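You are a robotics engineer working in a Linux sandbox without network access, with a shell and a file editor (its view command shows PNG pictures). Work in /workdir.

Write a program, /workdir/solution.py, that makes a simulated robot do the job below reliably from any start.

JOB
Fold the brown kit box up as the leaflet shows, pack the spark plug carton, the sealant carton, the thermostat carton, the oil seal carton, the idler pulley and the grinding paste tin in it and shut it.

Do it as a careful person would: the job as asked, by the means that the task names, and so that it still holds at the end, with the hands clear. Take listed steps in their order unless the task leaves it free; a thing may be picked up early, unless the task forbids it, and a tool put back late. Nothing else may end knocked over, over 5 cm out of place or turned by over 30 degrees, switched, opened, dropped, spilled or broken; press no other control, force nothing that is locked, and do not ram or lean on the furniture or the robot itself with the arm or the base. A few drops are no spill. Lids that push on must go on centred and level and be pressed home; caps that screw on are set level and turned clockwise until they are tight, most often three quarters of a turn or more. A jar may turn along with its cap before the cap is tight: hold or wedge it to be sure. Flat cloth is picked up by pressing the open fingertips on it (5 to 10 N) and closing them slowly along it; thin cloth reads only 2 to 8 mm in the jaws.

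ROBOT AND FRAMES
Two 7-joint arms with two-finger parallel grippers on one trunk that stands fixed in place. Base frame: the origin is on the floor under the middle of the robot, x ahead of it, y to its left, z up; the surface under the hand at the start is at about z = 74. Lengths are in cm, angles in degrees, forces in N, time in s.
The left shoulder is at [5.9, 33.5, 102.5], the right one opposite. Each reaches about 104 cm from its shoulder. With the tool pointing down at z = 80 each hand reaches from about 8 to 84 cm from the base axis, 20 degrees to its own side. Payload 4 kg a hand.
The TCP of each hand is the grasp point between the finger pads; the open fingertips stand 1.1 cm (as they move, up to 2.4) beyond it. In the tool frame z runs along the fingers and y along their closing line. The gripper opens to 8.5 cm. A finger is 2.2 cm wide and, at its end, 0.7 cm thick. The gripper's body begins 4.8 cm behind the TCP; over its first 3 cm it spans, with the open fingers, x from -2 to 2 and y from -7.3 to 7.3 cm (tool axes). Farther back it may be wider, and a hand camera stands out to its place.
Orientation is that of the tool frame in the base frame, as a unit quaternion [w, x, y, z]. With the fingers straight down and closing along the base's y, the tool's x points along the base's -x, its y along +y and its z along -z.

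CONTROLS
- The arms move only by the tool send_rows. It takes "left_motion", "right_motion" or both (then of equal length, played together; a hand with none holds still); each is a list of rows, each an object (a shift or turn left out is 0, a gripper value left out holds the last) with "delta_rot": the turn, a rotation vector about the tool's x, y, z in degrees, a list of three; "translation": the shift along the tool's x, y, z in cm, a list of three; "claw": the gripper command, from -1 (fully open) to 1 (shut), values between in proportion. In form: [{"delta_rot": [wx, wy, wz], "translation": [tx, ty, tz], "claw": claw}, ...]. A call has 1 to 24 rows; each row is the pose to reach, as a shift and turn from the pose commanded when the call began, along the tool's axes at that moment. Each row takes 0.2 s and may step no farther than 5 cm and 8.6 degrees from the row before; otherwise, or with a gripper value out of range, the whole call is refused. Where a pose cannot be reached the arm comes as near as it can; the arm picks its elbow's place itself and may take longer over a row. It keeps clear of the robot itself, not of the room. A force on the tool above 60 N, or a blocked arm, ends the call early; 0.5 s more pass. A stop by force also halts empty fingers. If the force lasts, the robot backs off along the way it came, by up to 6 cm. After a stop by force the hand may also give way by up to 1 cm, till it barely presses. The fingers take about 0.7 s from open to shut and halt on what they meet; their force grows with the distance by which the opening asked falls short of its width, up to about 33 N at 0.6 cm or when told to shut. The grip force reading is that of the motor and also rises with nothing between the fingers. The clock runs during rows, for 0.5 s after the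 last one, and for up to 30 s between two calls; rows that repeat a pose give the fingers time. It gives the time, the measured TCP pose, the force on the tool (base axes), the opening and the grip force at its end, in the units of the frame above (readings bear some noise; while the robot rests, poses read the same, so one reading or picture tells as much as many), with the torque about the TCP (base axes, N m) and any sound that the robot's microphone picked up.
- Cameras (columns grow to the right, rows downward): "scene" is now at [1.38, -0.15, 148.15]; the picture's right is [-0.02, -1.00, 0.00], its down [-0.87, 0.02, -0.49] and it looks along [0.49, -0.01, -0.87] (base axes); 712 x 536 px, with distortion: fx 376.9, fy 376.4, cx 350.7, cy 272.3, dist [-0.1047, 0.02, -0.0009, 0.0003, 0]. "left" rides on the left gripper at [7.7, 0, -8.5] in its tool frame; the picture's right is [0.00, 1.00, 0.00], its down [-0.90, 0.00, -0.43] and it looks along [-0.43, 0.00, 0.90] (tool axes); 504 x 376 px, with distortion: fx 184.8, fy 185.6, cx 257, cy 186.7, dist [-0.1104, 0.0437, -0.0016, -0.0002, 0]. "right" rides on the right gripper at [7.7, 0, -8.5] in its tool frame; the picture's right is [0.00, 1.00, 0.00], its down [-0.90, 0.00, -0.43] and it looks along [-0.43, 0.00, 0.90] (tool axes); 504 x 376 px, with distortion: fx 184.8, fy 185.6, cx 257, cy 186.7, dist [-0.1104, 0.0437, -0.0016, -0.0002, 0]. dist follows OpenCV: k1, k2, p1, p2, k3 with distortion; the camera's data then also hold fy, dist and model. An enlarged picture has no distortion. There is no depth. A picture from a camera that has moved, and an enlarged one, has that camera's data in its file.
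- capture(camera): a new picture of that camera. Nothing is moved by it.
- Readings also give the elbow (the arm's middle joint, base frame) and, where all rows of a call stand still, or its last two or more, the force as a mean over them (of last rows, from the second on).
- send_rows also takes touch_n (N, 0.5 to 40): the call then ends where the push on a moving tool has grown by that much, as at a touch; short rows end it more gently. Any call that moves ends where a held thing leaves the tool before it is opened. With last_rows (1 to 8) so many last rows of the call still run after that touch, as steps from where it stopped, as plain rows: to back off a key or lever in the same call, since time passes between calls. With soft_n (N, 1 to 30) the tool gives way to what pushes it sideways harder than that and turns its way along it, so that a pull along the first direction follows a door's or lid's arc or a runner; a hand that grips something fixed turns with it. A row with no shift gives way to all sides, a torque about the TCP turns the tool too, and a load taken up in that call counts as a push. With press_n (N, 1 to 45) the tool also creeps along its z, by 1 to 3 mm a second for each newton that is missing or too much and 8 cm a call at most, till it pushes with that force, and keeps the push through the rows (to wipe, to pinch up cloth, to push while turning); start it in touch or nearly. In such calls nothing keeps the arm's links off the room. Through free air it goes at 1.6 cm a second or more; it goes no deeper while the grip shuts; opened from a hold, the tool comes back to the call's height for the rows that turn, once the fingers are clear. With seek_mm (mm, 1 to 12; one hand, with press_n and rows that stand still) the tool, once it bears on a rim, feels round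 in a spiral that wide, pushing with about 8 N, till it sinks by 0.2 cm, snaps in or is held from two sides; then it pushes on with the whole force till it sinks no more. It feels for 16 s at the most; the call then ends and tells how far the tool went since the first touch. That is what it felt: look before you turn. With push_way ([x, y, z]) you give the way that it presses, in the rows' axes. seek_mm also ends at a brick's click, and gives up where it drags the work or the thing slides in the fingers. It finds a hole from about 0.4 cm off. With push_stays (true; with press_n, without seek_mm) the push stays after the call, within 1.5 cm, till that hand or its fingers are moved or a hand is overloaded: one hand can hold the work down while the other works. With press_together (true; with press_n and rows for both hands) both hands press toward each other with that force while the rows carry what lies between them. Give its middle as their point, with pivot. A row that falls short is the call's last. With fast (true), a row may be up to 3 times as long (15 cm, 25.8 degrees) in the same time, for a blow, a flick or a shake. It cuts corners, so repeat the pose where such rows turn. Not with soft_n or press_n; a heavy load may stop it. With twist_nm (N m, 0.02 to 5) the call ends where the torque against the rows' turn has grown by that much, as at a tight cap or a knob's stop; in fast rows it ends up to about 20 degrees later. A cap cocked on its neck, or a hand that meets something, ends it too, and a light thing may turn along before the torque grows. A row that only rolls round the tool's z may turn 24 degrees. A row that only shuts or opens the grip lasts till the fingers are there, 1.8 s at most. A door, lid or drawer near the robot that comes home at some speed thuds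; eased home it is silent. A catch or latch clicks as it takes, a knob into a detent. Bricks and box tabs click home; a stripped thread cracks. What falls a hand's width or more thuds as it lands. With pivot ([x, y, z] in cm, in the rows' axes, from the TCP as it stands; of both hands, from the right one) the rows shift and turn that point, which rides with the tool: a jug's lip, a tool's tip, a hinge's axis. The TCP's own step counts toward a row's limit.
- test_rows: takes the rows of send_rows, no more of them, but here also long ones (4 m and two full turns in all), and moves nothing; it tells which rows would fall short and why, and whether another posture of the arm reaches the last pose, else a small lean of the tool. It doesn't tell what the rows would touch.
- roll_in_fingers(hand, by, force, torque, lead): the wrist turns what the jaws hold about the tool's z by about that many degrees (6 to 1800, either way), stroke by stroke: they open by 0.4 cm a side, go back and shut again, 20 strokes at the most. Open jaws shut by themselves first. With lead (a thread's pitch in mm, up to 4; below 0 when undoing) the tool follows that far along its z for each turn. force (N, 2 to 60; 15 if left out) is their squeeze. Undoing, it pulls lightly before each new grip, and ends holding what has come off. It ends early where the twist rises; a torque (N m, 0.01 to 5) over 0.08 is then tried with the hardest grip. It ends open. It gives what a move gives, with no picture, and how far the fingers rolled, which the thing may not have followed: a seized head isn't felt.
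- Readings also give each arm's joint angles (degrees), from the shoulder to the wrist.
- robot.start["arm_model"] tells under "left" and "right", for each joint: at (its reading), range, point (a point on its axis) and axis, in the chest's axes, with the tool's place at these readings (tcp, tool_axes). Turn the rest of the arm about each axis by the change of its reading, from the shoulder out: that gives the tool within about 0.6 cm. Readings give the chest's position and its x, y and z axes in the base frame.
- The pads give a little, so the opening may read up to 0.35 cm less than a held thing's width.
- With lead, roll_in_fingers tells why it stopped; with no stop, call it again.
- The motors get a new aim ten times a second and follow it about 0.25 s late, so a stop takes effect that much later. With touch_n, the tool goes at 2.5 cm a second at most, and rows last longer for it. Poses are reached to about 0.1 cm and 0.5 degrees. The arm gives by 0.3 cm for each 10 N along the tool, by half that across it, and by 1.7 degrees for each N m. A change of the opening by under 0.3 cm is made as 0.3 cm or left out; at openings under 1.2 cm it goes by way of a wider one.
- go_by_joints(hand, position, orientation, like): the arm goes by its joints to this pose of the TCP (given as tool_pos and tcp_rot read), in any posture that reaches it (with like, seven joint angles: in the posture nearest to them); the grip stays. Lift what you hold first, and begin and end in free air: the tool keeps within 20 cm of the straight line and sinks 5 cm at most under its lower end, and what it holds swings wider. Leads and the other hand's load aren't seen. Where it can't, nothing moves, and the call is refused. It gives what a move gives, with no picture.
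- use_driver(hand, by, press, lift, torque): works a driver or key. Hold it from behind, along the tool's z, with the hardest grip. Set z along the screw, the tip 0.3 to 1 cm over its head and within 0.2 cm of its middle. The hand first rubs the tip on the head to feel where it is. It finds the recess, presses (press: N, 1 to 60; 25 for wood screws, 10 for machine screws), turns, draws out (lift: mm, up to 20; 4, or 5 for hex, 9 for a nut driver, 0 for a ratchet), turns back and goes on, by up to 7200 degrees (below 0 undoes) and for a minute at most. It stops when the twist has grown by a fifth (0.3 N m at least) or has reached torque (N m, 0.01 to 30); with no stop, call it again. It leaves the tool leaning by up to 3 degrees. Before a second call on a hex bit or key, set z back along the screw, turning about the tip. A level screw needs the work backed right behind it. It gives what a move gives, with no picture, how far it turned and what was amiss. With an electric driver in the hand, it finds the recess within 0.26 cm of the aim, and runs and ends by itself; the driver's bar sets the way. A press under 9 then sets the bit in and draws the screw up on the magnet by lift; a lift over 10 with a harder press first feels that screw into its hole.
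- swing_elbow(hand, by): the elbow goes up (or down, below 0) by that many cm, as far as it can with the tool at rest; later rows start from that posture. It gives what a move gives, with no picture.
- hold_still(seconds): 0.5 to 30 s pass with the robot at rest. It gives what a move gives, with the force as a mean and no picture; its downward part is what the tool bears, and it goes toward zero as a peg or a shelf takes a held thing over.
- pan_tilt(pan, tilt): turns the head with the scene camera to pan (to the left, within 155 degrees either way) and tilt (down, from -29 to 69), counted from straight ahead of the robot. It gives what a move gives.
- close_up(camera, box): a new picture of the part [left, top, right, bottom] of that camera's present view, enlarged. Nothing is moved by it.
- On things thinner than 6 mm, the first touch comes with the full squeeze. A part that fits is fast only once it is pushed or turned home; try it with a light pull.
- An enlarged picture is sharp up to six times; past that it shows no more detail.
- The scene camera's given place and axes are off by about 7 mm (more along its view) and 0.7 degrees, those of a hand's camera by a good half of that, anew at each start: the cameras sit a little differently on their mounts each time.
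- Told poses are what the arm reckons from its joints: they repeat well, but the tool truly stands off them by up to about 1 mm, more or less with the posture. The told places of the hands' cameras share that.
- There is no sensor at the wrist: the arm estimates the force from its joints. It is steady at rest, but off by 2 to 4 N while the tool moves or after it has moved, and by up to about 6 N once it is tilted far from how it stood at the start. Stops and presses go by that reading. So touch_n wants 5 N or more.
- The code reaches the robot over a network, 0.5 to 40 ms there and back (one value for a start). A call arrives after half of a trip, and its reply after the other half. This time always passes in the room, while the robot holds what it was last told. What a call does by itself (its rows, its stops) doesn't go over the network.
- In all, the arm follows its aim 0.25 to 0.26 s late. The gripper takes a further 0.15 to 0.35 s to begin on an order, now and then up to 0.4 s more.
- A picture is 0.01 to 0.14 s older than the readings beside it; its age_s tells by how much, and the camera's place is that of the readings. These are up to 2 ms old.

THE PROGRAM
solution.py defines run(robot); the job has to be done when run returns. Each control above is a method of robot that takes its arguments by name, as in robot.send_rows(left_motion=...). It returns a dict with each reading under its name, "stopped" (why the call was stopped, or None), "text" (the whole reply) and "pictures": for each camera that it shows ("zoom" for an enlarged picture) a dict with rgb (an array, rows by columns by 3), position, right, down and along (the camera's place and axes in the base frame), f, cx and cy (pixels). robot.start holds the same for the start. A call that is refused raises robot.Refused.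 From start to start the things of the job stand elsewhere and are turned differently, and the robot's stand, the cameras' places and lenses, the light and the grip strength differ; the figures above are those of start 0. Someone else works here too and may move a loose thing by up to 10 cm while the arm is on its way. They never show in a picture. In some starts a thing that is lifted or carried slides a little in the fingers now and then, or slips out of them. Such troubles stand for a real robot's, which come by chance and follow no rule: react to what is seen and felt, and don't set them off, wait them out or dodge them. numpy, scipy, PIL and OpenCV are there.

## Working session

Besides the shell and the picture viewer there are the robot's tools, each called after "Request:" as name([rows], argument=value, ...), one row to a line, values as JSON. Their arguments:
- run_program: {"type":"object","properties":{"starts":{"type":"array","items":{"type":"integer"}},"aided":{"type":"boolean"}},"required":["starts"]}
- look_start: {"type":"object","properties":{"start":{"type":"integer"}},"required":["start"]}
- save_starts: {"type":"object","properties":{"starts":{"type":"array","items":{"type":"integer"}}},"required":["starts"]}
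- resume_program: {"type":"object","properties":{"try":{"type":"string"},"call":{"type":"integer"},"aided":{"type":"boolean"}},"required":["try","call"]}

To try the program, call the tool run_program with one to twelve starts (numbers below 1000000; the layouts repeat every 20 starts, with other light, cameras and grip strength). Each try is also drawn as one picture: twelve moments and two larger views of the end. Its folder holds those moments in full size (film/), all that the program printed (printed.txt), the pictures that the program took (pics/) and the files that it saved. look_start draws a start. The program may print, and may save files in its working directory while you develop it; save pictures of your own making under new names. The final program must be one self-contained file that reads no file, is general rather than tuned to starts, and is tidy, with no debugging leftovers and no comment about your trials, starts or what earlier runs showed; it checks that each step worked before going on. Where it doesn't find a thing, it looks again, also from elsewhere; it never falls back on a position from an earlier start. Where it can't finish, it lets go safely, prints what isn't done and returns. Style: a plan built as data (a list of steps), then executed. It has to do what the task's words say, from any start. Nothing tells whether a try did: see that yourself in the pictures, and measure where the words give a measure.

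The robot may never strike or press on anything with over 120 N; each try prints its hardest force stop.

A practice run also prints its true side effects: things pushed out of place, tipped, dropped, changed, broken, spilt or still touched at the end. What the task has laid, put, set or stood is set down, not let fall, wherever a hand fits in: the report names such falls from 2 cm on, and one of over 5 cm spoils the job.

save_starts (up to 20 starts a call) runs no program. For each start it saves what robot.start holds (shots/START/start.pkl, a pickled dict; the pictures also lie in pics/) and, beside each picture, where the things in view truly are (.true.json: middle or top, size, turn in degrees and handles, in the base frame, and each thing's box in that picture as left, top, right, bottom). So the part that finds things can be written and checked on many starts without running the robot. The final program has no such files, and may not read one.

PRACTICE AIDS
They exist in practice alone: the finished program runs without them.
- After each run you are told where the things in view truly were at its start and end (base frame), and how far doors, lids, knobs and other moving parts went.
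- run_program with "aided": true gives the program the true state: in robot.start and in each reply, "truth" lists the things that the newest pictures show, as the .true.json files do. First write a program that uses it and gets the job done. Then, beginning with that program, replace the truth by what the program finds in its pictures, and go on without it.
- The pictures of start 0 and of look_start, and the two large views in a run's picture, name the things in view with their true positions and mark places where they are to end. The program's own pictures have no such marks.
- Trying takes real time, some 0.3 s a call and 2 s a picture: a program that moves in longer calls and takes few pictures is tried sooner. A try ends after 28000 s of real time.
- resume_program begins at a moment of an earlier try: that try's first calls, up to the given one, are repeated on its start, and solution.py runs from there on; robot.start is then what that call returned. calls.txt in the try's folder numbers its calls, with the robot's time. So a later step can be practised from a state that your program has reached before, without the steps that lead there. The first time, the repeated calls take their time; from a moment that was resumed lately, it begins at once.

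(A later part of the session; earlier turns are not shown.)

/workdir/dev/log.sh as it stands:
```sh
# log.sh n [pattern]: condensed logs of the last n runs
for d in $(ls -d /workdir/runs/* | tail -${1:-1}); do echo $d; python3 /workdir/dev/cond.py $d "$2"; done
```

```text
truly, parts that move: brown kit box inner wall turns from 90 (shut) to 0 (open) degrees: -0 at the start, -0 to 128.3 on the way, 95.4 at the end; brown kit box wall top turns from 90 (shut) to 0 (open) degrees: -0 at the start, -0 to 84 on the way, 83.7 at the end; brown kit box front wall turns from 90 (shut) to 0 (open) degrees: -0 at the start, -0.1 to 90.5 on the way, 89.5 at the end; brown kit box left front ear turns from 90 (shut) to 0 (open) degrees: -0 at the start, -77.2 to 160.4 on the way, 89.6 at the end; brown kit box left lid wing turns from 90 (shut) to 0 (open) degrees: 0 at the start, 0 to 160.4 on the way, 90.6 at the end; brown kit box left back ear turns from 90 (shut) to 0 (open) degrees: 0 at the start, -77.1 to 160 on the way, 89.5 at the end; brown kit box right front ear turns from 90 (shut) to 0 (open) degrees: -0 at the start, -75.8 to 159 on the way, 89.6 at the end; brown kit box left side turns from 90 (shut) to 0 (open) degrees: 0 at the start, 0 to 160.7 on the way, 89.7 at the end
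pack the spark plug carton: stopped in row 6 (left hand): the held thing left the tool; the commanded pose is now the measured one

start 169: the program ran to its end; ended at 634 s after 312 calls; force stops 0; side effects: none; picture: runs/080_start169/film.png
truly, at the start (base frame, cm): brown kit box middle [58.5, -17.3, 74.1], turned 14.0 degrees; spark plug carton middle [50.8, 20.8, 75.2], turned -2.0 degrees; brown kit box inside top [58.4, -17.1, 74.3], turned 14.0 degrees; sealant carton middle [71.3, 21.0, 75.1], turned 82.0 degrees; thermostat carton middle [37.0, -42.3, 75.4], turned -9.0 degrees; oil seal carton middle [46.6, -50.3, 74.9], turned 143.0 degrees; idler pulley middle [62.1, -45.8, 75.2], turned -51.0 degrees; grinding paste tin middle [50.0, 31.2, 75.2], turned 3.0 degrees; brown kit box lid flap middle [50.8, 12.8, 74.1], turned to 0.0 degrees (shut 90.0, open 0.0); brown kit box lid middle [53.2, 3.2, 74.1], turned to 0.0 degrees (shut 90.0, open 0.0); brown kit box right lid wing middle [65.0, 6.6, 74.1], turned to 0.0 degrees (shut 90.0, open 0.0); brown kit box inner wall middle [62.6, -33.5, 74.1], turned to -0.0 degrees (shut 90.0, open 0.0); brown kit box left lid wing middle [41.3, 0.5, 74.1], turned to 0.0 degrees (shut 90.0, open 0.0); brown kit box wall top middle [61.9, -30.6, 74.1], turned to -0.0 degrees (shut 90.0, open 0.0); brown kit box back wall middle [55.8, -6.8, 74.1], turned to -0.0 degrees (shut 90.0, open 0.0); brown kit box left front ear middle [48.2, -31.0, 74.1], turned to -0.0 degrees (shut 90.0, open 0.0)
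truly, at the end (base frame, cm): brown kit box middle [53.6, -10.9, 74.1], turned 2.0 degrees; brown kit box wall top middle [53.8, -18.8, 79.5], turned to 82.3 degrees (shut 90.0, open 0.0); brown kit box front wall middle [53.8, -19.1, 76.8], turned to 89.5 degrees (shut 90.0, open 0.0); brown kit box inner wall middle [53.8, -18.4, 76.9], turned to 96.9 degrees (shut 90.0, open 0.0); brown kit box lid flap middle [53.8, -18.0, 76.6], turned to 87.0 degrees (shut 90.0, open 0.0); brown kit box left front ear middle [46.1, -19.0, 76.8], turned to 89.6 degrees (shut 90.0, open 0.0); brown kit box lid middle [53.6, -10.3, 79.1], turned to 93.0 degrees (shut 90.0, open 0.0); brown kit box right lid wing middle [63.8, -10.3, 77.1], turned to 90.2 degrees (shut 90.0, open 0.0); brown kit box right side middle [64.2, -10.6, 76.8], turned to 89.6 degrees (shut 90.0, open 0.0); brown kit box left lid wing middle [43.4, -10.9, 77.1], turned to 90.1 degrees (shut 90.0, open 0.0); brown kit box left side middle [42.9, -11.2, 76.8], turned to 89.5 degrees (shut 90.0, open 0.0); brown kit box back wall middle [53.3, -2.7, 76.8], turned to 89.4 degrees (shut 90.0, open 0.0); brown kit box left back ear middle [45.6, -3.3, 76.8], turned to 89.6 degrees (shut 90.0, open 0.0); leaflet middle [88.3, -15.8, 87.3], turned -99.0 degrees; short boot middle [48.8, -75.2, 74.9], turned -180.0 degrees
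truly, parts that move: brown kit box lid flap turns from 90 (shut) to 0 (open) degrees: 0 at the start, 0 to 117.4 on the way, 87 at the end; brown kit box lid turns from 90 (shut) to 0 (open) degrees: 0 at the start, -1.7 to 93 on the way, 93 at the end; brown kit box right lid wing turns from 90 (shut) to 0 (open) degrees: 0 at the start, 0 to 159.7 on the way, 90.2 at the end; brown kit box inner wall turns from 90 (shut) to 0 (open) degrees: -0 at the start, -0 to 128.6 on the way, 96.9 at the end; brown kit box left lid wing turns from 90 (shut) to 0 (open) degrees: 0 at the start, 0 to 159.5 on the way, 90.1 at the end; brown kit box wall top turns from 90 (shut) to 0 (open) degrees: -0 at the start, -0 to 82.5 on the way, 82.3 at the end; brown kit box back wall turns from 90 (shut) to 0 (open) degrees: -0 at the start, -0.1 to 89.7 on the way, 89.4 at the end; brown kit box left front ear turns from 90 (shut) to 0 (open) degrees: -0 at the start, -77.2 to 159 on the way, 89.6 at the end

start 170: the program ran to its end; ended at 617 s after 313 calls; force stops 0; side effects: none; picture: runs/080_start170/film.png
truly, at the start (base frame, cm): brown kit box middle [44.5, -7.0, 74.1], turned 7.0 degrees; spark plug carton middle [34.7, 29.8, 75.2], turned 170.0 degrees; brown kit box inside top [44.5, -6.8, 74.3], turned 7.0 degrees; sealant carton middle [60.3, 31.9, 75.1], turned -80.0 degrees; thermostat carton middle [38.7, -40.7, 75.4], turned 18.0 degrees; oil seal carton middle [46.8, -35.6, 74.9], turned 6.0 degrees; idler pulley middle [59.6, -36.3, 75.2], turned -179.0 degrees; grinding paste tin middle [40.4, 40.0, 75.2], turned -179.0 degrees; brown kit box right lid wing middle [54.2, 15.7, 74.1], turned to 0.0 degrees (shut 90.0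, open 0.0); brown kit box lid flap middle [40.9, 23.8, 74.1], turned to 0.0 degrees (shut 90.0, open 0.0); brown kit box lid middle [42.1, 14.0, 74.1], turned to 0.0 degrees (shut 90.0, open 0.0); brown kit box right back ear middle [56.5, 5.2, 74.1], turned to 0.0 degrees (shut 90.0, open 0.0); brown kit box inner wall middle [46.4, -23.6, 74.1], turned to -0.0 degrees (shut 90.0, open 0.0); brown kit box back wall middle [43.2, 3.8, 74.1], turned to -0.0 degrees (shut 90.0, open 0.0); brown kit box wall top middle [46.1, -20.7, 74.1], turned to -0.0 degrees (shut 90.0, open 0.0); brown kit box front wall middle [45.7, -17.7, 74.1], turned to -0.0 degrees (shut 90.0, open 0.0)
truly, at the end (base frame, cm): brown kit box middle [44.1, -7.6, 74.1], turned 2.0 degrees; brown kit box wall top middle [44.4, -15.5, 79.5], turned to 87.8 degrees (shut 90.0, open 0.0); brown kit box front wall middle [44.4, -15.8, 76.8], turned to 89.5 degrees (shut 90.0, open 0.0); brown kit box inner wall middle [44.4, -15.1, 76.9], turned to 91.4 degrees (shut 90.0, open 0.0); brown kit box lid flap middle [44.4, -14.7, 76.7], turned to 86.1 degrees (shut 90.0, open 0.0); brown kit box left front ear middle [36.7, -15.8, 76.8], turned to 89.6 degrees (shut 90.0, open 0.0); brown kit box lid middle [44.1, -7.0, 79.2], turned to 93.8 degrees (shut 90.0, open 0.0); brown kit box right side middle [54.8, -7.2, 76.8], turned to 89.6 degrees (shut 90.0, open 0.0); brown kit box right lid wing middle [54.2, -6.8, 77.1], turned to 91.2 degrees (shut 90.0, open 0.0); brown kit box left lid wing middle [34.0, -7.7, 77.1], turned to 91.8 degrees (shut 90.0, open 0.0); brown kit box left side middle [33.4, -8.1, 76.8], turned to 89.6 degrees (shut 90.0, open 0.0); brown kit box back wall middle [43.8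, 0.6, 76.8], turned to 88.3 degrees (shut 90.0, open 0.0); brown kit box left back ear middle [36.0, -0.1, 76.8], turned to 89.5 degrees (shut 90.0, open 0.0); short boot middle [38.8, -65.2, 74.9], turned -180.0 degrees; leaflet middle [73.5, 2.4, 87.3], turned -91.0 degrees
truly, parts that move: brown kit box right lid wing turns from 90 (shut) to 0 (open) degrees: 0 at the start, 0 to 161.6 on the way, 91.2 at the end; brown kit box lid flap turns from 90 (shut) to 0 (open) degrees: 0 at the start, 0 to 119.5 on the way, 86.1 at the end; brown kit box lid turns from 90 (shut) to 0 (open) degrees: 0 at the start, -1.9 to 93.8 on the way, 93.8 at the end; brown kit box right back ear turns from 90 (shut) to 0 (open) degrees: 0 at the start, -77.1 to 158 on the way, 87.3 at the end; brown kit box inner wall turns from 90 (shut) to 0 (open) degrees: -0 at the start, -0 to 129.4 on the way, 91.4 at the end; brown kit box back wall turns from 90 (shut) to 0 (open) degrees: -0 at the start, -0.1 to 88.7 on the way, 88.3 at the end; brown kit box wall top turns from 90 (shut) to 0 (open) degrees: -0 at the start, -1.6 to 88.2 on the way, 87.8 at the end; brown kit box front wall turns from 90 (shut) to 0 (open) degrees: -0 at the start, -0.1 to 90.5 on the way, 89.5 at the end

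start 171: the program ran to its end; ended at 615 s after 305 calls; force stops 0; side effects: none; picture: runs/080_start171/film.png
truly, at the start (base frame, cm): brown kit box middle [55.6, -14.3, 74.1], turned 16.0 degrees; spark plug carton middle [46.4, 27.3, 75.2], turned -53.0 degrees; brown kit box inside top [55.6, -14.1, 74.3], turned 16.0 degrees; sealant carton middle [73.1, 21.4, 75.1], turned -67.0 degrees; thermostat carton middle [41.2, -46.3, 75.4], turned -171.0 degrees; oil seal carton middle [55.2, -51.7, 74.9], turned 145.0 degrees; idler pulley middle [38.3, -35.0, 75.2], turned -41.0 degrees; grinding paste tin middle [57.1, 38.4, 75.2], turned -174.0 degrees; brown kit box wall top middle [59.3, -27.6, 74.1], turned to -0.0 degrees (shut 90.0, open 0.0); brown kit box inner wall middle [60.1, -30.4, 74.1], turned to -0.0 degrees (shut 90.0, open 0.0); brown kit box front wall middle [58.5, -24.7, 74.1], turned to -0.0 degrees (shut 90.0, open 0.0); brown kit box lid middle [50.0, 6.1, 74.1], turned to 0.0 degrees (shut 90.0, open 0.0); brown kit box left front ear middle [45.7, -28.2, 74.1], turned to -0.0 degrees (shut 90.0, open 0.0); brown kit box left lid wing middle [38.1, 3.1, 74.1], turned to 0.0 degrees (shut 90.0, open 0.0); brown kit box lid flap middle [47.4, 15.6, 74.1], turned to 0.0 degrees (shut 90.0, open 0.0); brown kit box back wall middle [52.7, -3.9, 74.1], turned to -0.0 degrees (shut 90.0, open 0.0)
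truly, at the end (base frame, cm): brown kit box middle [52.2, -14.8, 74.1], turned 6.0 degrees; brown kit box wall top middle [53.0, -22.6, 79.5], turned to 80.7 degrees (shut 90.0, open 0.0); brown kit box front wall middle [53.0, -22.9, 76.8], turned to 89.5 degrees (shut 90.0, open 0.0); brown kit box inner wall middle [52.9, -22.2, 77.0], turned to 98.4 degrees (shut 90.0, open 0.0); brown kit box lid flap middle [52.9, -21.8, 76.8], turned to 85.9 degrees (shut 90.0, open 0.0); brown kit box left front ear middle [45.3, -23.4, 76.8], turned to 89.6 degrees (shut 90.0, open 0.0); brown kit box lid middle [52.1, -14.1, 79.2], turned to 93.9 degrees (shut 90.0, open 0.0); brown kit box right side middle [62.8, -13.7, 76.8], turned to 89.6 degrees (shut 90.0, open 0.0); brown kit box right lid wing middle [62.2, -13.3, 77.2], turned to 90.9 degrees (shut 90.0, open 0.0); brown kit box left lid wing middle [42.0, -15.4, 77.2], turned to 90.9 degrees (shut 90.0, open 0.0); brown kit box left side middle [41.6, -15.9, 76.8], turned to 89.6 degrees (shut 90.0, open 0.0); brown kit box back wall middle [51.3, -6.6, 76.8], turned to 87.7 degrees (shut 90.0, open 0.0); brown kit box left back ear middle [43.7, -7.8, 76.8], turned to 89.8 degrees (shut 90.0, open 0.0); leaflet middle [85.4, -18.3, 87.3], turned -83.0 degrees; short boot middle [48.7, -70.2, 74.9], turned -180.0 degrees; short boot middle [36.8, -73.7, 74.9], turned 0.0 degrees
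truly, parts that move: brown kit box wall top turns from 90 (shut) to 0 (open) degrees: -0 at the start, -0 to 81 on the way, 80.7 at the end; brown kit box inner wall turns from 90 (shut) to 0 (open) degrees: -0 at the start, -0 to 131.8 on the way, 98.4 at the end; brown kit box front wall turns from 90 (shut) to 0 (open) degrees: -0 at the start, -0.1 to 90.5 on the way, 89.5 at the end; brown kit box lid turns from 90 (shut) to 0 (open) degrees: 0 at the start, -2.1 to 93.9 on the way, 93.9 at the end; brown kit box left front ear turns from 90 (shut) to 0 (open) degrees: -0 at the start, -77.4 to 159.6 on the way, 89.6 at the end; brown kit box left lid wing turns from 90 (shut) to 0 (open) degrees: 0 at the start, 0 to 161.1 on the way, 90.9 at the end; brown kit box lid flap turns from 90 (shut) to 0 (open) degrees: 0 at the start, 0 to 117.5 on the way, 85.9 at the end; brown kit box back wall turns from 90 (shut) to 0 (open) degrees: -0 at the start, -0.1 to 87.7 on the way, 87.7 at the end

start 172: the program ran to its end; ended at 648 s after 326 calls; force stops 0; side effects: none; picture: runs/080_start172/film.png
truly, at the start (base frame, cm): brown kit box middle [46.7, -7.9, 74.1], turned 18.0 degrees; spark plug carton middle [67.2, 40.7, 75.2], turned 2.0 degrees; brown kit box inside top [46.6, -7.8, 74.3], turned 18.0 degrees; sealant carton middle [39.8, 31.3, 75.1], turned 30.0 degrees; thermostat carton middle [61.3, -35.1, 75.4], turned -148.0 degrees; oil seal carton middle [35.4, -34.8, 74.9], turned -37.0 degrees; idler pulley middle [27.6, -22.5, 75.2], turned 102.0 degrees; grinding paste tin middle [47.4, 40.7, 75.2], turned 56.0 degrees; brown kit box right lid wing middle [51.6, 16.3, 74.1], turned to 0.0 degrees (shut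 90.0, open 0.0); brown kit box lid middle [40.1, 12.1, 74.1], turned to 0.0 degrees (shut 90.0, open 0.0); brown kit box lid flap middle [37.0, 21.5, 74.1], turned to 0.0 degrees (shut 90.0, open 0.0); brown kit box wall top middle [51.0, -21.1, 74.1], turned to -0.0 degrees (shut 90.0, open 0.0); brown kit box inner wall middle [51.9, -23.9, 74.1], turned to -0.0 degrees (shut 90.0, open 0.0); brown kit box front wall middle [50.0, -18.2, 74.1], turned to -0.0 degrees (shut 90.0, open 0.0); brown kit box right back ear middle [56.0, 6.4, 74.1], turned to 0.0 degrees (shut 90.0, open 0.0); brown kit box left front ear middle [37.4, -22.3, 74.1], turned to -0.0 degrees (shut 90.0, open 0.0)
truly, at the end (base frame, cm): brown kit box middle [44.6, -10.0, 74.1], turned -2.0 degrees; brown kit box wall top middle [44.3, -17.9, 79.5], turned to 88.1 degrees (shut 90.0, open 0.0); brown kit box front wall middle [44.3, -18.2, 76.8], turned to 89.5 degrees (shut 90.0, open 0.0); brown kit box inner wall middle [44.4, -17.5, 76.9], turned to 91.1 degrees (shut 90.0, open 0.0); brown kit box lid flap middle [44.4, -17.0, 76.9], turned to 86.3 degrees (shut 90.0, open 0.0); brown kit box left front ear middle [36.6, -17.6, 76.8], turned to 89.6 degrees (shut 90.0, open 0.0); brown kit box lid middle [44.6, -9.3, 79.3], turned to 93.5 degrees (shut 90.0, open 0.0); brown kit box left lid wing middle [34.4, -9.3, 77.2], turned to 91.0 degrees (shut 90.0, open 0.0); brown kit box left side middle [33.9, -9.7, 76.8], turned to 89.5 degrees (shut 90.0, open 0.0); brown kit box right lid wing middle [54.8, -9.9, 77.2], turned to 90.2 degrees (shut 90.0, open 0.0); brown kit box right side middle [55.3, -10.3, 76.8], turned to 89.5 degrees (shut 90.0, open 0.0); brown kit box back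 wall middle [44.8, -1.8, 76.8], turned to 87.7 degrees (shut 90.0, open 0.0); brown kit box left back ear middle [37.1, -1.9, 76.8], turned to 89.6 degrees (shut 90.0, open 0.0); leaflet middle [74.5, 6.3, 87.3], turned -86.0 degrees; short boot middle [43.8, -65.2, 74.9], turned -180.0 degrees; short boot middle [31.8, -68.7, 74.9], turned 0.0 degrees
truly, parts that move: brown kit box right lid wing turns from 90 (shut) to 0 (open) degrees: 0 at the start, 0 to 159.7 on the way, 90.2 at the end; brown kit box lid turns from 90 (shut) to 0 (open) degrees: 0 at the start, -1.7 to 93.5 on the way, 93.5 at the end; brown kit box lid flap turns from 90 (shut) to 0 (open) degrees: 0 at the start, 0 to 120.9 on the way, 86.3 at the end; brown kit box wall top turns from 90 (shut) to 0 (open) degrees: -0 at the start, -1.4 to 89.8 on the way, 88.1 at the end; brown kit box inner wall turns from 90 (shut) to 0 (open) degrees: -0 at the start, -0 to 132.8 on the way, 91.1 at the end; brown kit box front wall turns from 90 (shut) to 0 (open) degrees: -0 at the start, -0.2 to 90.5 on the way, 89.5 at the end; brown kit box right back ear turns from 90 (shut) to 0 (open) degrees: 0 at the start, -76.5 to 159.1 on the way, 88.1 at the end; brown kit box left front ear turns from 90 (shut) to 0 (open) degrees: -0 at the start, -78.9 to 159.2 on the way, 89.6 at the end
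pack the thermostat carton: stopped in row 5 (right hand): the held thing left the tool; the commanded pose is now the measured one

start 173: the program ran to its end; ended at 642 s after 314 calls; force stops 0; side effects: none; picture: runs/080_start173/film.png
truly, at the start (base frame, cm): brown kit box middle [54.2, -9.8, 74.1], turned -16.0 degrees; spark plug carton middle [33.9, 20.4, 75.2], turned 150.0 degrees; brown kit box inside top [54.3, -9.6, 74.3], turned -16.0 degrees; sealant carton middle [70.5, 26.9, 75.1], turned -173.0 degrees; thermostat carton middle [46.5, -51.8, 75.4], turned -62.0 degrees; oil seal carton middle [46.7, -33.0, 74.9], turned -148.0 degrees; idler pulley middle [60.9, -54.7, 75.2], turned -82.0 degrees; grinding paste tin middle [47.0, 29.8, 75.2], turned 78.0 degrees; brown kit box left lid wing middle [48.2, 14.2, 74.1], turned to 0.0 degrees (shut 90.0, open 0.0); brown kit box inner wall middle [49.7, -25.9, 74.1], turned to -0.0 degrees (shut 90.0, open 0.0); brown kit box wall top middle [50.5, -23.1, 74.1], turned to -0.0 degrees (shut 90.0, open 0.0); brown kit box lid middle [59.9, 10.6, 74.1], turned to 0.0 degrees (shut 90.0, open 0.0); brown kit box front wall middle [51.3, -20.2, 74.1], turned to -0.0 degrees (shut 90.0, open 0.0); brown kit box lid flap middle [62.6, 20.1, 74.1], turned to 0.0 degrees (shut 90.0, open 0.0); brown kit box left back ear middle [44.3, 4.2, 74.1], turned to 0.0 degrees (shut 90.0, open 0.0); brown kit box left front ear middle [38.5, -16.5, 74.1], turned to -0.0 degrees (shut 90.0, open 0.0)
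truly, at the end (base frame, cm): brown kit box middle [52.9, -8.8, 74.1], turned 1.0 degrees; brown kit box wall top middle [53.1, -16.6, 79.5], turned to 83.9 degrees (shut 90.0, open 0.0); brown kit box front wall middle [53.1, -16.9, 76.8], turned to 89.5 degrees (shut 90.0, open 0.0); brown kit box inner wall middle [53.1, -16.2, 76.9], turned to 95.3 degrees (shut 90.0, open 0.0); brown kit box lid flap middle [53.1, -15.8, 76.7], turned to 85.7 degrees (shut 90.0, open 0.0); brown kit box left front ear middle [45.3, -16.7, 76.8], turned to 89.6 degrees (shut 90.0, open 0.0); brown kit box lid middle [52.9, -8.1, 79.2], turned to 94.1 degrees (shut 90.0, open 0.0); brown kit box left side middle [42.3, -9.0, 76.8], turned to 89.6 degrees (shut 90.0, open 0.0); brown kit box left lid wing middle [42.8, -8.5, 77.2], turned to 91.4 degrees (shut 90.0, open 0.0); brown kit box right side middle [63.6, -8.6, 76.8], turned to 89.6 degrees (shut 90.0, open 0.0); brown kit box right lid wing middle [63.1, -8.1, 77.2], turned to 91.0 degrees (shut 90.0, open 0.0); brown kit box back wall middle [52.8, -0.5, 76.8], turned to 87.7 degrees (shut 90.0, open 0.0); brown kit box left back ear middle [45.1, -1.1, 76.8], turned to 89.5 degrees (shut 90.0, open 0.0); leaflet middle [84.6, -15.3, 87.3], turned -91.0 degrees
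truly, parts that move: brown kit box left lid wing turns from 90 (shut) to 0 (open) degrees: 0 at the start, 0 to 161.9 on the way, 91.4 at the end; brown kit box inner wall turns from 90 (shut) to 0 (open) degrees: -0 at the start, -0 to 128.7 on the way, 95.3 at the end; brown kit box wall top turns from 90 (shut) to 0 (open) degrees: -0 at the start, -0.1 to 84.1 on the way, 83.9 at the end; brown kit box lid turns from 90 (shut) to 0 (open) degrees: 0 at the start, -1.8 to 94.1 on the way, 94.1 at the end; brown kit box front wall turns from 90 (shut) to 0 (open) degrees: -0 at the start, -0.1 to 90.5 on the way, 89.5 at the end; brown kit box lid flap turns from 90 (shut) to 0 (open) degrees: 0 at the start, 0 to 118.6 on the way, 85.7 at the end; brown kit box left back ear turns from 90 (shut) to 0 (open) degrees: 0 at the start, -77.4 to 159.3 on the way, 89.5 at the end; brown kit box left front ear turns from 90 (shut) to 0 (open) degrees: -0 at the start, -77.4 to 159.2 on the way, 89.6 at the end

start 174: the program ran to its end; ended at 698 s after 342 calls; force stops 0; side effects: none; picture: runs/080_start174/film.png
truly, at the start (base frame, cm): brown kit box middle [51.3, -8.8, 74.1], turned 0.0 degrees; spark plug carton middle [46.2, 29.4, 75.2], turned 51.0 degrees; brown kit box inside top [51.3, -8.6, 74.3], turned 0.0 degrees; sealant carton middle [78.3, 13.9, 75.1], turned -90.0 degrees; thermostat carton middle [51.9, -34.8, 75.4], turned 114.0 degrees; oil seal carton middle [50.4, -45.0, 74.9], turned -107.0 degrees; idler pulley middle [72.3, -51.9, 75.2], turned 116.0 degrees; grinding paste tin middle [73.8, 28.5, 75.2], turned -51.0 degrees; brown kit box inner wall middle [51.2, -25.6, 74.2], turned to 0.0 degrees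 (shut 90.0, open 0.0); brown kit box wall top middle [51.3, -22.6, 74.2], turned to 0.0 degrees (shut 90.0, open 0.0); brown kit box front wall middle [51.3, -19.6, 74.2], turned to 0.0 degrees (shut 90.0, open 0.0); brown kit box left front ear middle [38.0, -19.5, 74.1], turned to -0.0 degrees (shut 90.0, open 0.0); brown kit box right front ear middle [64.6, -19.6, 74.2], turned to -0.0 degrees (shut 90.0, open 0.0); brown kit box left side middle [38.0, -8.7, 74.1], turned to 0.0 degrees (shut 90.0, open 0.0); brown kit box right side middle [64.6, -8.9, 74.1], turned to 0.0 degrees (shut 90.0, open 0.0); brown kit box back wall middle [51.4, 2.0, 74.1], turned to -0.0 degrees (shut 90.0, open 0.0)
truly, at the end (base frame, cm): brown kit box middle [51.4, -6.7, 74.1], turned 2.0 degrees; brown kit box wall top middle [51.7, -14.6, 79.5], turned to 84.3 degrees (shut 90.0, open 0.0); brown kit box front wall middle [51.7, -14.9, 76.8], turned to 89.5 degrees (shut 90.0, open 0.0); brown kit box inner wall middle [51.7, -14.2, 76.9], turned to 94.9 degrees (shut 90.0, open 0.0); brown kit box lid flap middle [51.7, -13.8, 77.0], turned to 87.9 degrees (shut 90.0, open 0.0); brown kit box left front ear middle [43.9, -14.8, 76.8], turned to 89.6 degrees (shut 90.0, open 0.0); brown kit box lid middle [51.4, -6.1, 79.3], turned to 92.1 degrees (shut 90.0, open 0.0); brown kit box left lid wing middle [41.3, -6.7, 77.3], turned to 91.4 degrees (shut 90.0, open 0.0); brown kit box right lid wing middle [61.6, -6.1, 77.3], turned to 91.3 degrees (shut 90.0, open 0.0); brown kit box left side middle [40.8, -7.1, 76.8], turned to 89.4 degrees (shut 90.0, open 0.0); brown kit box right side middle [62.1, -6.4, 76.8], turned to 89.4 degrees (shut 90.0, open 0.0); brown kit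 box back wall middle [51.2, 1.5, 76.8], turned to 88.7 degrees (shut 90.0, open 0.0); brown kit box left back ear middle [43.4, 0.9, 76.8], turned to 89.5 degrees (shut 90.0, open 0.0)
truly, parts that move: brown kit box inner wall turns from 90 (shut) to 0 (open) degrees: 0 at the start, 0 to 126.6 on the way, 94.9 at the end; brown kit box wall top turns from 90 (shut) to 0 (open) degrees: 0 at the start, -0.8 to 84.5 on the way, 84.3 at the end; brown kit box front wall turns from 90 (shut) to 0 (open) degrees: 0 at the start, -0.1 to 90.5 on the way, 89.5 at the end; brown kit box left front ear turns from 90 (shut) to 0 (open) degrees: -0 at the start, -78.4 to 161.1 on the way, 89.6 at the end; brown kit box right front ear turns from 90 (shut) to 0 (open) degrees: -0 at the start, -75.9 to 158.4 on the way, 89.6 at the end; brown kit box left side turns from 90 (shut) to 0 (open) degrees: 0 at the start, 0 to 161.1 on the way, 89.4 at the end; brown kit box right side turns from 90 (shut) to 0 (open) degrees: 0 at the start, 0 to 160.3 on the way, 89.4 at the end; brown kit box back wall turns from 90 (shut) to 0 (open) degrees: -0 at the start, -0.1 to 89.1 on the way, 88.7 at the end
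pack the sealant carton: stopped in row 5 (left hand): the held thing left the tool; the commanded pose is now the measured one
pack the thermostat carton: stopped in row 6 (right hand): the held thing left the tool; the commanded pose is now the measured one

start 175: the program ran to its end; ended at 618 s after 304 calls; force stops 0; side effects: none; picture: runs/080_start175/film.png
truly, at the start (base frame, cm): brown kit box middle [54.8, -5.9, 74.1], turned 4.0 degrees; spark plug carton middle [83.3, 24.9, 75.2], turned 76.0 degrees; brown kit box inside top [54.8, -5.7, 74.3], turned 4.0 degrees; sealant carton middle [64.7, 34.9, 75.1], turned 55.0 degrees; thermostat carton middle [85.9, -36.7, 75.4], turned 34.0 degrees; oil seal carton middle [77.8, -48.5, 74.9], turned 93.0 degrees; idler pulley middle [63.1, -38.0, 75.2], turned -107.0 degrees; grinding paste tin middle [49.6, 37.4, 75.2], turned -113.0 degrees; short boot middle [46.8, -68.7, 74.9], turned 0.0 degrees; brown kit box left lid wing middle [41.1, 14.7, 74.1], turned to 0.0 degrees (shut 90.0, open 0.0); short boot middle [51.1, -74.7, 74.9], turned -180.0 degrees; brown kit box lid middle [53.3, 15.2, 74.1], turned to 0.0 degrees (shut 90.0, open 0.0); brown kit box left back ear middle [40.8, 3.9, 74.1], turned to 0.0 degrees (shut 90.0, open 0.0); brown kit box lid flap middle [52.6, 25.0, 74.1], turned to 0.0 degrees (shut 90.0, open 0.0); brown kit box back wall middle [54.1, 4.9, 74.1], turned to -0.0 degrees (shut 90.0, open 0.0); short boot middle [58.8, -65.2, 74.9], turned -180.0 degrees
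truly, at the end (base frame, cm): brown kit box middle [55.2, -6.7, 74.1], turned 2.0 degrees; brown kit box wall top middle [55.5, -14.5, 79.5], turned to 85.2 degrees (shut 90.0, open 0.0); brown kit box front wall middle [55.5, -14.9, 76.8], turned to 89.5 degrees (shut 90.0, open 0.0); brown kit box inner wall middle [55.5, -14.2, 76.9], turned to 94.0 degrees (shut 90.0, open 0.0); brown kit box lid flap middle [55.5, -13.7, 77.1], turned to 86.9 degrees (shut 90.0, open 0.0); brown kit box left front ear middle [47.8, -14.8, 76.8], turned to 89.6 degrees (shut 90.0, open 0.0); brown kit box lid middle [55.2, -6.0, 79.4], turned to 92.9 degrees (shut 90.0, open 0.0); brown kit box right lid wing middle [65.3, -5.9, 77.3], turned to 91.6 degrees (shut 90.0, open 0.0); brown kit box left lid wing middle [45.0, -6.7, 77.3], turned to 89.9 degrees (shut 90.0, open 0.0); brown kit box right side middle [65.9, -6.3, 76.8], turned to 89.4 degrees (shut 90.0, open 0.0); brown kit box left side middle [44.5, -7.1, 76.8], turned to 89.4 degrees (shut 90.0, open 0.0); brown kit box back wall middle [54.9, 1.6, 76.8], turned to 87.7 degrees (shut 90.0, open 0.0); brown kit box left back ear middle [47.2, 0.8, 76.8], turned to 89.6 degrees (shut 90.0, open 0.0); short boot middle [58.8, -65.2, 74.9], turned -180.0 degrees; leaflet middle [91.6, -8.0, 87.3], turned -93.0 degrees; short boot middle [46.8, -68.7, 74.9], turned 0.0 degrees
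truly, parts that move: brown kit box left lid wing turns from 90 (shut) to 0 (open) degrees: 0 at the start, 0 to 159.4 on the way, 89.9 at the end; brown kit box lid turns from 90 (shut) to 0 (open) degrees: 0 at the start, -2.2 to 92.9 on the way, 92.9 at the end; brown kit box left back ear turns from 90 (shut) to 0 (open) degrees: 0 at the start, -77.7 to 157.8 on the way, 89.6 at the end; brown kit box lid flap turns from 90 (shut) to 0 (open) degrees: 0 at the start, 0 to 115.9 on the way, 86.9 at the end; brown kit box back wall turns from 90 (shut) to 0 (open) degrees: -0 at the start, -0.1 to 87.7 on the way, 87.7 at the end; brown kit box left front ear turns from 90 (shut) to 0 (open) degrees: -0 at the start, -77.8 to 159.1 on the way, 89.6 at the end; brown kit box inner wall turns from 90 (shut) to 0 (open) degrees: -0 at the start, -0 to 128.4 on the way, 94 at the end; brown kit box wall top turns from 90 (shut) to 0 (open) degrees: -0 at the start, -0 to 85.5 on the way, 85.2 at the end

start 176: the program ran to its end; ended at 517 s after 237 calls; force stops 0; side effects: none; picture: runs/080_start176/film.png
truly, at the start (base frame, cm): brown kit box middle [64.0, -15.6, 74.1], turned 5.0 degrees; spark plug carton middle [50.0, 26.3, 75.2], turned 63.0 degrees; brown kit box inside top [64.0, -15.5, 74.3], turned 5.0 degrees; sealant carton middle [63.5, 25.0, 75.1], turned -12.0 degrees; thermostat carton middle [53.6, -53.8, 75.4], turned -66.0 degrees; oil seal carton middle [51.3, -42.4, 74.9], turned 133.0 degrees; idler pulley middle [66.3, -43.6, 75.2], turned -29.0 degrees; grinding paste tin middle [49.5, 37.5, 75.2], turned -41.0 degrees; brown kit box left front ear middle [51.7, -27.5, 74.1], turned to -0.0 degrees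 (shut 90.0, open 0.0); brown kit box inner wall middle [65.5, -32.3, 74.1], turned to -0.0 degrees (shut 90.0, open 0.0); brown kit box wall top middle [65.3, -29.4, 74.1], turned to -0.0 degrees (shut 90.0, open 0.0); brown kit box front wall middle [65.0, -26.4, 74.1], turned to -0.0 degrees (shut 90.0, open 0.0); brown kit box left side middle [50.7, -16.8, 74.1], turned to 0.0 degrees (shut 90.0, open 0.0); brown kit box left lid wing middle [49.9, 4.7, 74.1], turned to 0.0 degrees (shut 90.0, open 0.0); brown kit box right front ear middle [78.2, -25.1, 74.1], turned to -0.0 degrees (shut 90.0, open 0.0); brown kit box left back ear middle [49.8, -6.1, 74.1], turned to 0.0 degrees (shut 90.0, open 0.0)
truly, at the end (base frame, cm): brown kit box middle [55.6, -12.8, 74.1], turned 1.0 degrees; spark plug carton middle [53.1, 35.1, 75.2], turned 64.0 degrees; brown kit box inside top [55.6, -12.6, 74.3], turned 1.0 degrees; sealant carton middle [63.5, 25.0, 75.1], turned -12.0 degrees; thermostat carton middle [53.6, -53.8, 75.4], turned -66.0 degrees; oil seal carton middle [51.3, -42.4, 74.9], turned 133.0 degrees; idler pulley middle [66.3, -43.6, 75.2], turned -29.0 degrees; grinding paste tin middle [49.2, 37.7, 75.2], turned -39.0 degrees; brown kit box lid flap middle [55.1, 12.1, 87.8], turned to 67.1 degrees (shut 90.0, open 0.0); brown kit box lid middle [55.2, 6.2, 81.4], turned to -0.1 degrees (shut 90.0, open 0.0); brown kit box wall top middle [55.7, -20.6, 79.5], turned to 82.2 degrees (shut 90.0, open 0.0); brown kit box left lid wing middle [45.0, 5.1, 83.2], turned to 89.2 degrees (shut 90.0, open 0.0); brown kit box right lid wing middle [65.4, 5.5, 83.2], turned to 91.3 degrees (shut 90.0, open 0.0); brown kit box front wall middle [55.7, -21.0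, 76.8], turned to 89.5 degrees (shut 90.0, open 0.0); brown kit box inner wall middle [55.7, -20.2, 76.9], turned to 96.9 degrees (shut 90.0, open 0.0); brown kit box left front ear middle [48.0, -20.8, 76.9], turned to 89.6 degrees (shut 90.0, open 0.0)
truly, parts that move: brown kit box left front ear turns from 90 (shut) to 0 (open) degrees: -0 at the start, -76.5 to 159.8 on the way, 89.6 at the end; brown kit box inner wall turns from 90 (shut) to 0 (open) degrees: -0 at the start, -0 to 127.4 on the way, 96.9 at the end; brown kit box wall top turns from 90 (shut) to 0 (open) degrees: -0 at the start, -0 to 82.4 on the way, 82.2 at the end; brown kit box front wall turns from 90 (shut) to 0 (open) degrees: -0 at the start, -0.1 to 90.5 on the way, 89.5 at the end; brown kit box left side turns from 90 (shut) to 0 (open) degrees: 0 at the start, 0 to 160.5 on the way, 88.8 at the end; brown kit box left lid wing turns from 90 (shut) to 0 (open) degrees: 0 at the start, 0 to 157.8 on the way, 89.2 at the end; brown kit box right front ear turns from 90 (shut) to 0 (open) degrees: -0 at the start, -75.1 to 158.7 on the way, 89.6 at the end; brown kit box left back ear turns from 90 (shut) to 0 (open) degrees: 0 at the start, -76.5 to 159.2 on the way, 88.3 at the end
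pack the spark plug carton: the spark plug carton is not in the fingers
pack the spark plug carton: the spark plug carton is not in the fingers
pack the spark plug carton: the spark plug carton is not in the fingers
pack the spark plug carton: the spark plug carton is not in the fingers
pack the spark plug carton: the spark plug carton is not in the fingers
pack the spark plug carton: the spark plug carton is not in the fingers
Not done: pack the spark plug carton

start 177: the program ran to its end; ended at 651 s after 320 calls; force stops 0; side effects: none; picture: runs/080_start177/film.png
truly, at the start (base frame, cm): brown kit box middle [57.2, -3.2, 74.1], turned -17.0 degrees; spark plug carton middle [57.5, 33.7, 75.2], turned 176.0 degrees; brown kit box inside top [57.2, -3.0, 74.3], turned -17.0 degrees; sealant carton middle [54.1, 44.6, 75.1], turned -112.0 degrees; thermostat carton middle [54.4, -34.4, 75.4], turned 141.0 degrees; oil seal carton middle [72.4, -26.3, 74.9], turned 57.0 degrees; idler pulley middle [80.9, -28.0, 75.2], turned 97.0 degrees; grinding paste tin middle [66.3, 46.8, 75.2], turned 40.0 degrees; brown kit box inner wall middle [52.3, -19.2, 74.1], turned to -0.0 degrees (shut 90.0, open 0.0); brown kit box wall top middle [53.1, -16.4, 74.1], turned to -0.0 degrees (shut 90.0, open 0.0); brown kit box front wall middle [54.0, -13.5, 74.1], turned to -0.0 degrees (shut 90.0, open 0.0); brown kit box left front ear middle [41.3, -9.6, 74.1], turned to -0.0 degrees (shut 90.0, open 0.0); brown kit box left lid wing middle [51.8, 20.9, 74.1], turned to 0.0 degrees (shut 90.0, open 0.0); brown kit box right front ear middle [66.8, -17.4, 74.1], turned to -0.0 degrees (shut 90.0, open 0.0); brown kit box left back ear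 middle [47.6, 11.0, 74.1], turned to 0.0 degrees (shut 90.0, open 0.0); brown kit box left side middle [44.5, 0.7, 74.1], turned to 0.0 degrees (shut 90.0, open 0.0)
truly, at the end (base frame, cm): brown kit box middle [56.7, -4.9, 74.1], turned 2.0 degrees; brown kit box wall top middle [57.0, -12.7, 79.5], turned to 83.1 degrees (shut 90.0, open 0.0); brown kit box front wall middle [57.0, -13.0, 76.8], turned to 89.5 degrees (shut 90.0, open 0.0); brown kit box inner wall middle [57.0, -12.3, 76.9], turned to 96.0 degrees (shut 90.0, open 0.0); brown kit box lid flap middle [56.9, -11.9, 76.9], turned to 86.3 degrees (shut 90.0, open 0.0); brown kit box left front ear middle [49.2, -13.0, 76.8], turned to 89.6 degrees (shut 90.0, open 0.0); brown kit box lid middle [56.6, -4.2, 79.3], turned to 93.5 degrees (shut 90.0, open 0.0); brown kit box right lid wing middle [66.8, -4.0, 77.2], turned to 90.0 degrees (shut 90.0, open 0.0); brown kit box right side middle [67.3, -4.4, 76.8], turned to 89.5 degrees (shut 90.0, open 0.0); brown kit box left lid wing middle [46.4, -4.9, 77.2], turned to 89.6 degrees (shut 90.0, open 0.0); brown kit box left side middle [46.0, -5.3, 76.8], turned to 89.5 degrees (shut 90.0, open 0.0); brown kit box back wall middle [56.3, 3.4, 76.8], turned to 87.7 degrees (shut 90.0, open 0.0); brown kit box left back ear middle [48.6, 2.6, 76.8], turned to 89.6 degrees (shut 90.0, open 0.0); short boot middle [58.8, -60.2, 74.9], turned -180.0 degrees; short boot middle [46.8, -63.7, 74.9], turned 0.0 degrees
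truly, parts that move: brown kit box inner wall turns from 90 (shut) to 0 (open) degrees: -0 at the start, -0 to 130.2 on the way, 96 at the end; brown kit box wall top turns from 90 (shut) to 0 (open) degrees: -0 at the start, -0.1 to 83.4 on the way, 83.1 at the end; brown kit box front wall turns from 90 (shut) to 0 (open) degrees: -0 at the start, -0.1 to 90.5 on the way, 89.5 at the end; brown kit box left front ear turns from 90 (shut) to 0 (open) degrees: -0 at the start, -77.7 to 158.6 on the way, 89.6 at the end; brown kit box left lid wing turns from 90 (shut) to 0 (open) degrees: 0 at the start, 0 to 159.6 on the way, 89.6 at the end; brown kit box right front ear turns from 90 (shut) to 0 (open) degrees: -0 at the start, -76.4 to 159.3 on the way, 89.6 at the end; brown kit box left back ear turns from 90 (shut) to 0 (open) degrees: 0 at the start, -77.6 to 160.2 on the way, 89.6 at the end; brown kit box left side turns from 90 (shut) to 0 (open) degrees: 0 at the start, 0 to 160.8 on the way, 89.5 at the end
```

```bash
cd /workdir; cp -r src /tmp/src_080; bash dev/log.sh 12 | cut -c1-700
```

```text
/workdir/runs/080_start164
#0 err [ 0.09  0.03 -0.04] #1 #2...... #3 #4...
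!! clear the way: the grinding paste tin is not in the fingers.... #5 #6...... #7.. #8 #9 #10 #11 #12 #13 #14 #15 #16 #17 #18 #19... #20... #21... #22... #23... #24.. #25...... #26 94.1>90.5
END 682.7 FW=90 wt=84 iw=95 lid=94 flap=86 nfe=90 fw=90 ffe=90
/workdir/runs/080_start166
#0 err [-0.05  0.15  0.2 ] jm (1, 'r7') F 2.7 #1 #2.... [8 idl 0.49 82.6,-51.]. #3 #4 #5 #6.... [13 idl 0.50 82.5,-51.]. #7 #8 #9 #10 #11 #12 #13 #14 #15 #16 #17 #18 #19... #20.
    183 418s |r tip[ 25.  -36.    2.6] F[ 1. -1.  2.] w7.84 stopped in row 4 (right hand): the force on the tool changed by as much as was asked; the
!! pack the idler pulley: stopped in row 4 (right hand): the force on the tool changed by as much as was asked; the commanded pose now lies .
    patch 56 idler p [4.2 4.7] at [ 20.2 -39.1] err [-0.2 -0.1] z1.2 tilt 0
    grip [180.   18.    0.    0.    1.    2.6]
    TEXT ['right hand out of reach, approached as far as the arm can: row 16 (row 16: joint 7 at its end (1 is at the shoulder); short by 0.
!! pack the idler pulley: a pose was out of reach..... jm (-1, 'r7') F 2.87 #21... #22... #23... #24.. #25...... #26 94.1>92.0
END 676.4 FW=90 wt=81 iw=98 lid=94 flap=86 nfe=90 fw=90 fwing=90
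/workdir/runs/080_start168
#0 err [-0.04  0.02 -0.24] #1 #2. [8 sea 0.62 82.3,26.].. [8 idl 0.54 72.7,-37.5]. #3 #4 #5 #6. [13 sea 0.63 82.3,26.].. [13 idl 0.53 72.7,-37.5]. #7 #8 #9 #10 #11 #12 #13 #14 #15 #16 #17 #18 #19.
    163 374s |l tip[-6.2 39.7 13.4] F[-0. -1. -1.] w3.57 stopped in row 6 (left hand): the held thing left the tool; the commanded pose is now the
!! pack the spark plug carton: stopped in row 6 (left hand): the held thing left the tool; the commanded pose is now the measured one..... #20... #21... #22... #23... #24.
    292 592s |r tip[-0.3 -1.3  1.4] F[ 0. -1.  2.] w4.72 stopped in row 5 (right hand): the force on the tool changed by as much as was asked; the. #25...... #26 94.5>92.0
END 639.7 FW=90 wt=84 iw=95 lid=94 flap=85 nw=90 nfe=90 ffe=90
/workdir/runs/080_start169
#0 err [0.02 0.04 0.42] jm (1, 'r7') F 3.42 #1 #2.... [8 idl 0.66 62.4,-45.8]. #3 #4.. #5 #6.... [15 idl 0.66 62.4,-45.8]. #7 #8 #9 #10 #11 #12 #13 #14 #15 #16 #17 #18 #19... #20... #21... #22... #23... #24.. #25...... #26 93.0>92.0
END 633.8 FW=90 wt=82 iw=97 lid=93 flap=87 nfe=90 fwing=90 ffe=90
/workdir/runs/080_start170
#0 err [ 0.05 -0.    0.19] #1 #2.... [8 idl 0.61 59.7,-36.3]. #3 #4.. #5 #6.... [15 idl 0.61 59.7,-36.3]. #7 #8 #9 #10 #11 #12 #13 #14 #15 #16 #17 #18 #19... #20... #21... #22... #23... #24.. #25 [84 spa 0.63 -6.3,-2.5]..... #26 93.8>93.5
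END 616.7 FW=90 wt=88 iw=91 lid=94 flap=86 nfe=90 fw=90 ffe=90
/workdir/runs/080_start171
#0 err [ 0.18  0.1  -0.06] #1 #2...... #3 #4 #5 #6...... #7 #8 #9 #10 #11 #12 #13 #14 <look33 1.00 mv[-0.03, 0.28, 2.42] e[0.09, 0.01, 0.22]> #15 #16 #17 #18 #19... #20... #21... #22... #23... #24.. #25...... #26 93.9>92.0
END 615.1 FW=90 wt=81 iw=98 lid=94 flap=86 nfe=90 fw=90 ffe=90
/workdir/runs/080_start172
#0 err [ 0.02 -0.13 -0.15] #1 #2...... #3 #4.. #5 #6...... #7 #8 #9 #10 #11 #12 #13 #14 #15 #16 #17 #18 #19... #20... #21... #22.
    240 503s |r tip[ 16.8 -23.2   9. ] F[-0.  2. -0.] w0.00 stopped in row 5 (right hand): the held thing left the tool; the commanded pose is now the
!! pack the thermostat carton: stopped in row 5 (right hand): the held thing left the tool; the commanded pose is now the measured one..... #23... #24.. #25...... #26 93.5>90.5
END 647.6 FW=90 wt=88 iw=91 lid=94 flap=86 nwing=91 nfe=90 ffe=90
/workdir/runs/080_start173
#0 err [ 0.    0.01 -0.15] #1 #2.... [8 idl 0.64 60.6,-54.8]. #3 #4.. #5 #6.... [15 idl 0.64 60.6,-54.8]. #7 #8 #9 #10 #11 #12 #13 #14 #15 #16 #17 #18 #19... #20... #21... #22... #23... #24 [79 oil NO 0.36 46.6,-33. e[-0.1, 8.1, 0.0]]... #25...... #26 94.1>92.0
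END 642.0 FW=90 wt=84 iw=95 lid=94 flap=86 nw=90 nfe=90 ffe=90
/workdir/runs/080_start174
#0 err [ 0.03 -0.04 -0.17] #1 #2. [8 sea 0.65 78.4,13.7].. [8 idl 0.50 72.,-52.1]. #3 #4.. #5 #6. [15 sea 0.65 78.4,13.7].. [15 idl 0.50 71.9,-52.1 e[-0.4, -0.2, 0.0]]. #7 #8 #9 #10 #11 #12 #13 #14 #15 #16 #17 #18 #19.
    175 408s |l tip[-4.  -1.   1.8] F[-0.  1. -1.] w4.60 stopped in row 5 (left hand): the force on the tool changed by as much as was asked; the c.. #20... #21.
    218 473s |l tip[27.6 21.4 11.4] F[0. 1. 0.] w0.00 stopped in row 5 (left hand): the held thing left the tool; the commanded pose is now the
!! pack the sealant carton: stopped in row 5 (left hand): the held thing left the tool; the commanded pose is now the measured one..... #22.
    256 549s |r tip[  0.5 -23.7   9.2] F[-4.  1.  2.] w4.07 stopped in row 6 (right hand): the held thing left the tool; the commanded pose is now the
!! pack the thermostat carton: stopped in row 6 (right hand): the held thing left the tool; the commanded pose is now the measured one..... #23... #24.. #25...... #26 92.1>90.5
END 698.2 FW=90 wt=84 iw=95 lid=92 flap=88 nwing=91 nfe=90 ffe=90
/workdir/runs/080_start175
#0 err [0.09 0.01 0.34] #1 #2 [8 spa 0.62 83.2,25.2]..... #3 #4 #5 #6 [13 spa 0.62 83.2,25.2]..... #7 #8 #9 #10 #11 #12 #13 #14 #15 #16 #17 #18 #19.
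    167 387s |l tip[-4.2 -1.1  2.1] F[-3. -1.  2.] w4.75 stopped in row 5 (left hand): the force on the tool changed by as much as was asked; the c.. #20... #21... #22... #23... #24.. #25...... #26 92.9>90.5
END 618.3 FW=90 wt=85 iw=94 lid=93 flap=87 nfe=90 fwing=92 ffe=90
/workdir/runs/080_start176
#0 err [ 0.11 -0.    0.43] #1 #2...... #3 #4 #5 #6...... #7 #8 #9 #10 #11 #12 #13 #14 #15 #16 #17 #18 #19 [47 spa NO 0.43 49.8,26.3 e[-4.9, -8.0, -1.0]]..
!! pack the spark plug carton: the spark plug carton is not in the fingers..
    patch 51 spark p [3.6 8.5] at [-2.  48.4] err [-0.7  0.4] z1.2 tilt 0
    grip [0.  0.  0.  0.  3.2 2.6]
!! pack the spark plug carton: the spark plug carton is not in the fingers..
    patch 54 spark p [3.5 8.6] at [-2.  48.4] err [-0.7  0.4] z1.2 tilt 0
    grip [0.  0.  0.  0.  3.2 2.5]
!! pack the spark plug carton: the spark plug carton is not in the fingers..
    patch 57 spark p [3.6 8.6] at [-2.  48.5] err [-0.7  0.4] z1.2 tilt 0
    grip [0.  0.  0.  0.  3.2 2.6]
!! pack the spark plug carton: the spark plug carton is not in the fingers..
    patch 60 spark p [3.5 8.6] at [-2.  48.5] err [-0.8  0.5] z1.2 tilt 0
    grip [0.  0.  0.  0.  3.2 2.5]
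!! pack the spark plug carton: the spark plug carton is not in the fingers..
    patch 63 spark p [3.6 8.6] at [-1.9 48.5] err [-0.7  0.4] z1.2 tilt 0
    grip [0.  0.  0.  0.  3.2 2.6]
!! pack the spark plug carton: the spark plug carton is not in the fingers
!! Not done: pack the spark plug carton
/workdir/runs/080_start177
#0 err [-0.01 -0.03 -0.28] #1 #2. [8 sea NO 0.35 ] [10 sea NO 0.23 ]... [8 idl 0.48 80.8,-28.2]. #3 #4.. #5 #6. [17 sea NO 0.35 54.3,44.6] [19 sea NO 0.34 54.3,44.6]... [17 idl 0.48 80.8,-28.2]. #7 #8 #9 #10 #11 #12 #13 #14 #15 #16 #17 #18 #19... #20... #21... #22... #23... #24.. #25 [88 spa 0.63 -6.4,-2.4]..... #26 93.5>92.0
END 650.9 FW=90 wt=83 iw=96 lid=94 flap=86 nfe=90 fwing=90 ffe=90
```

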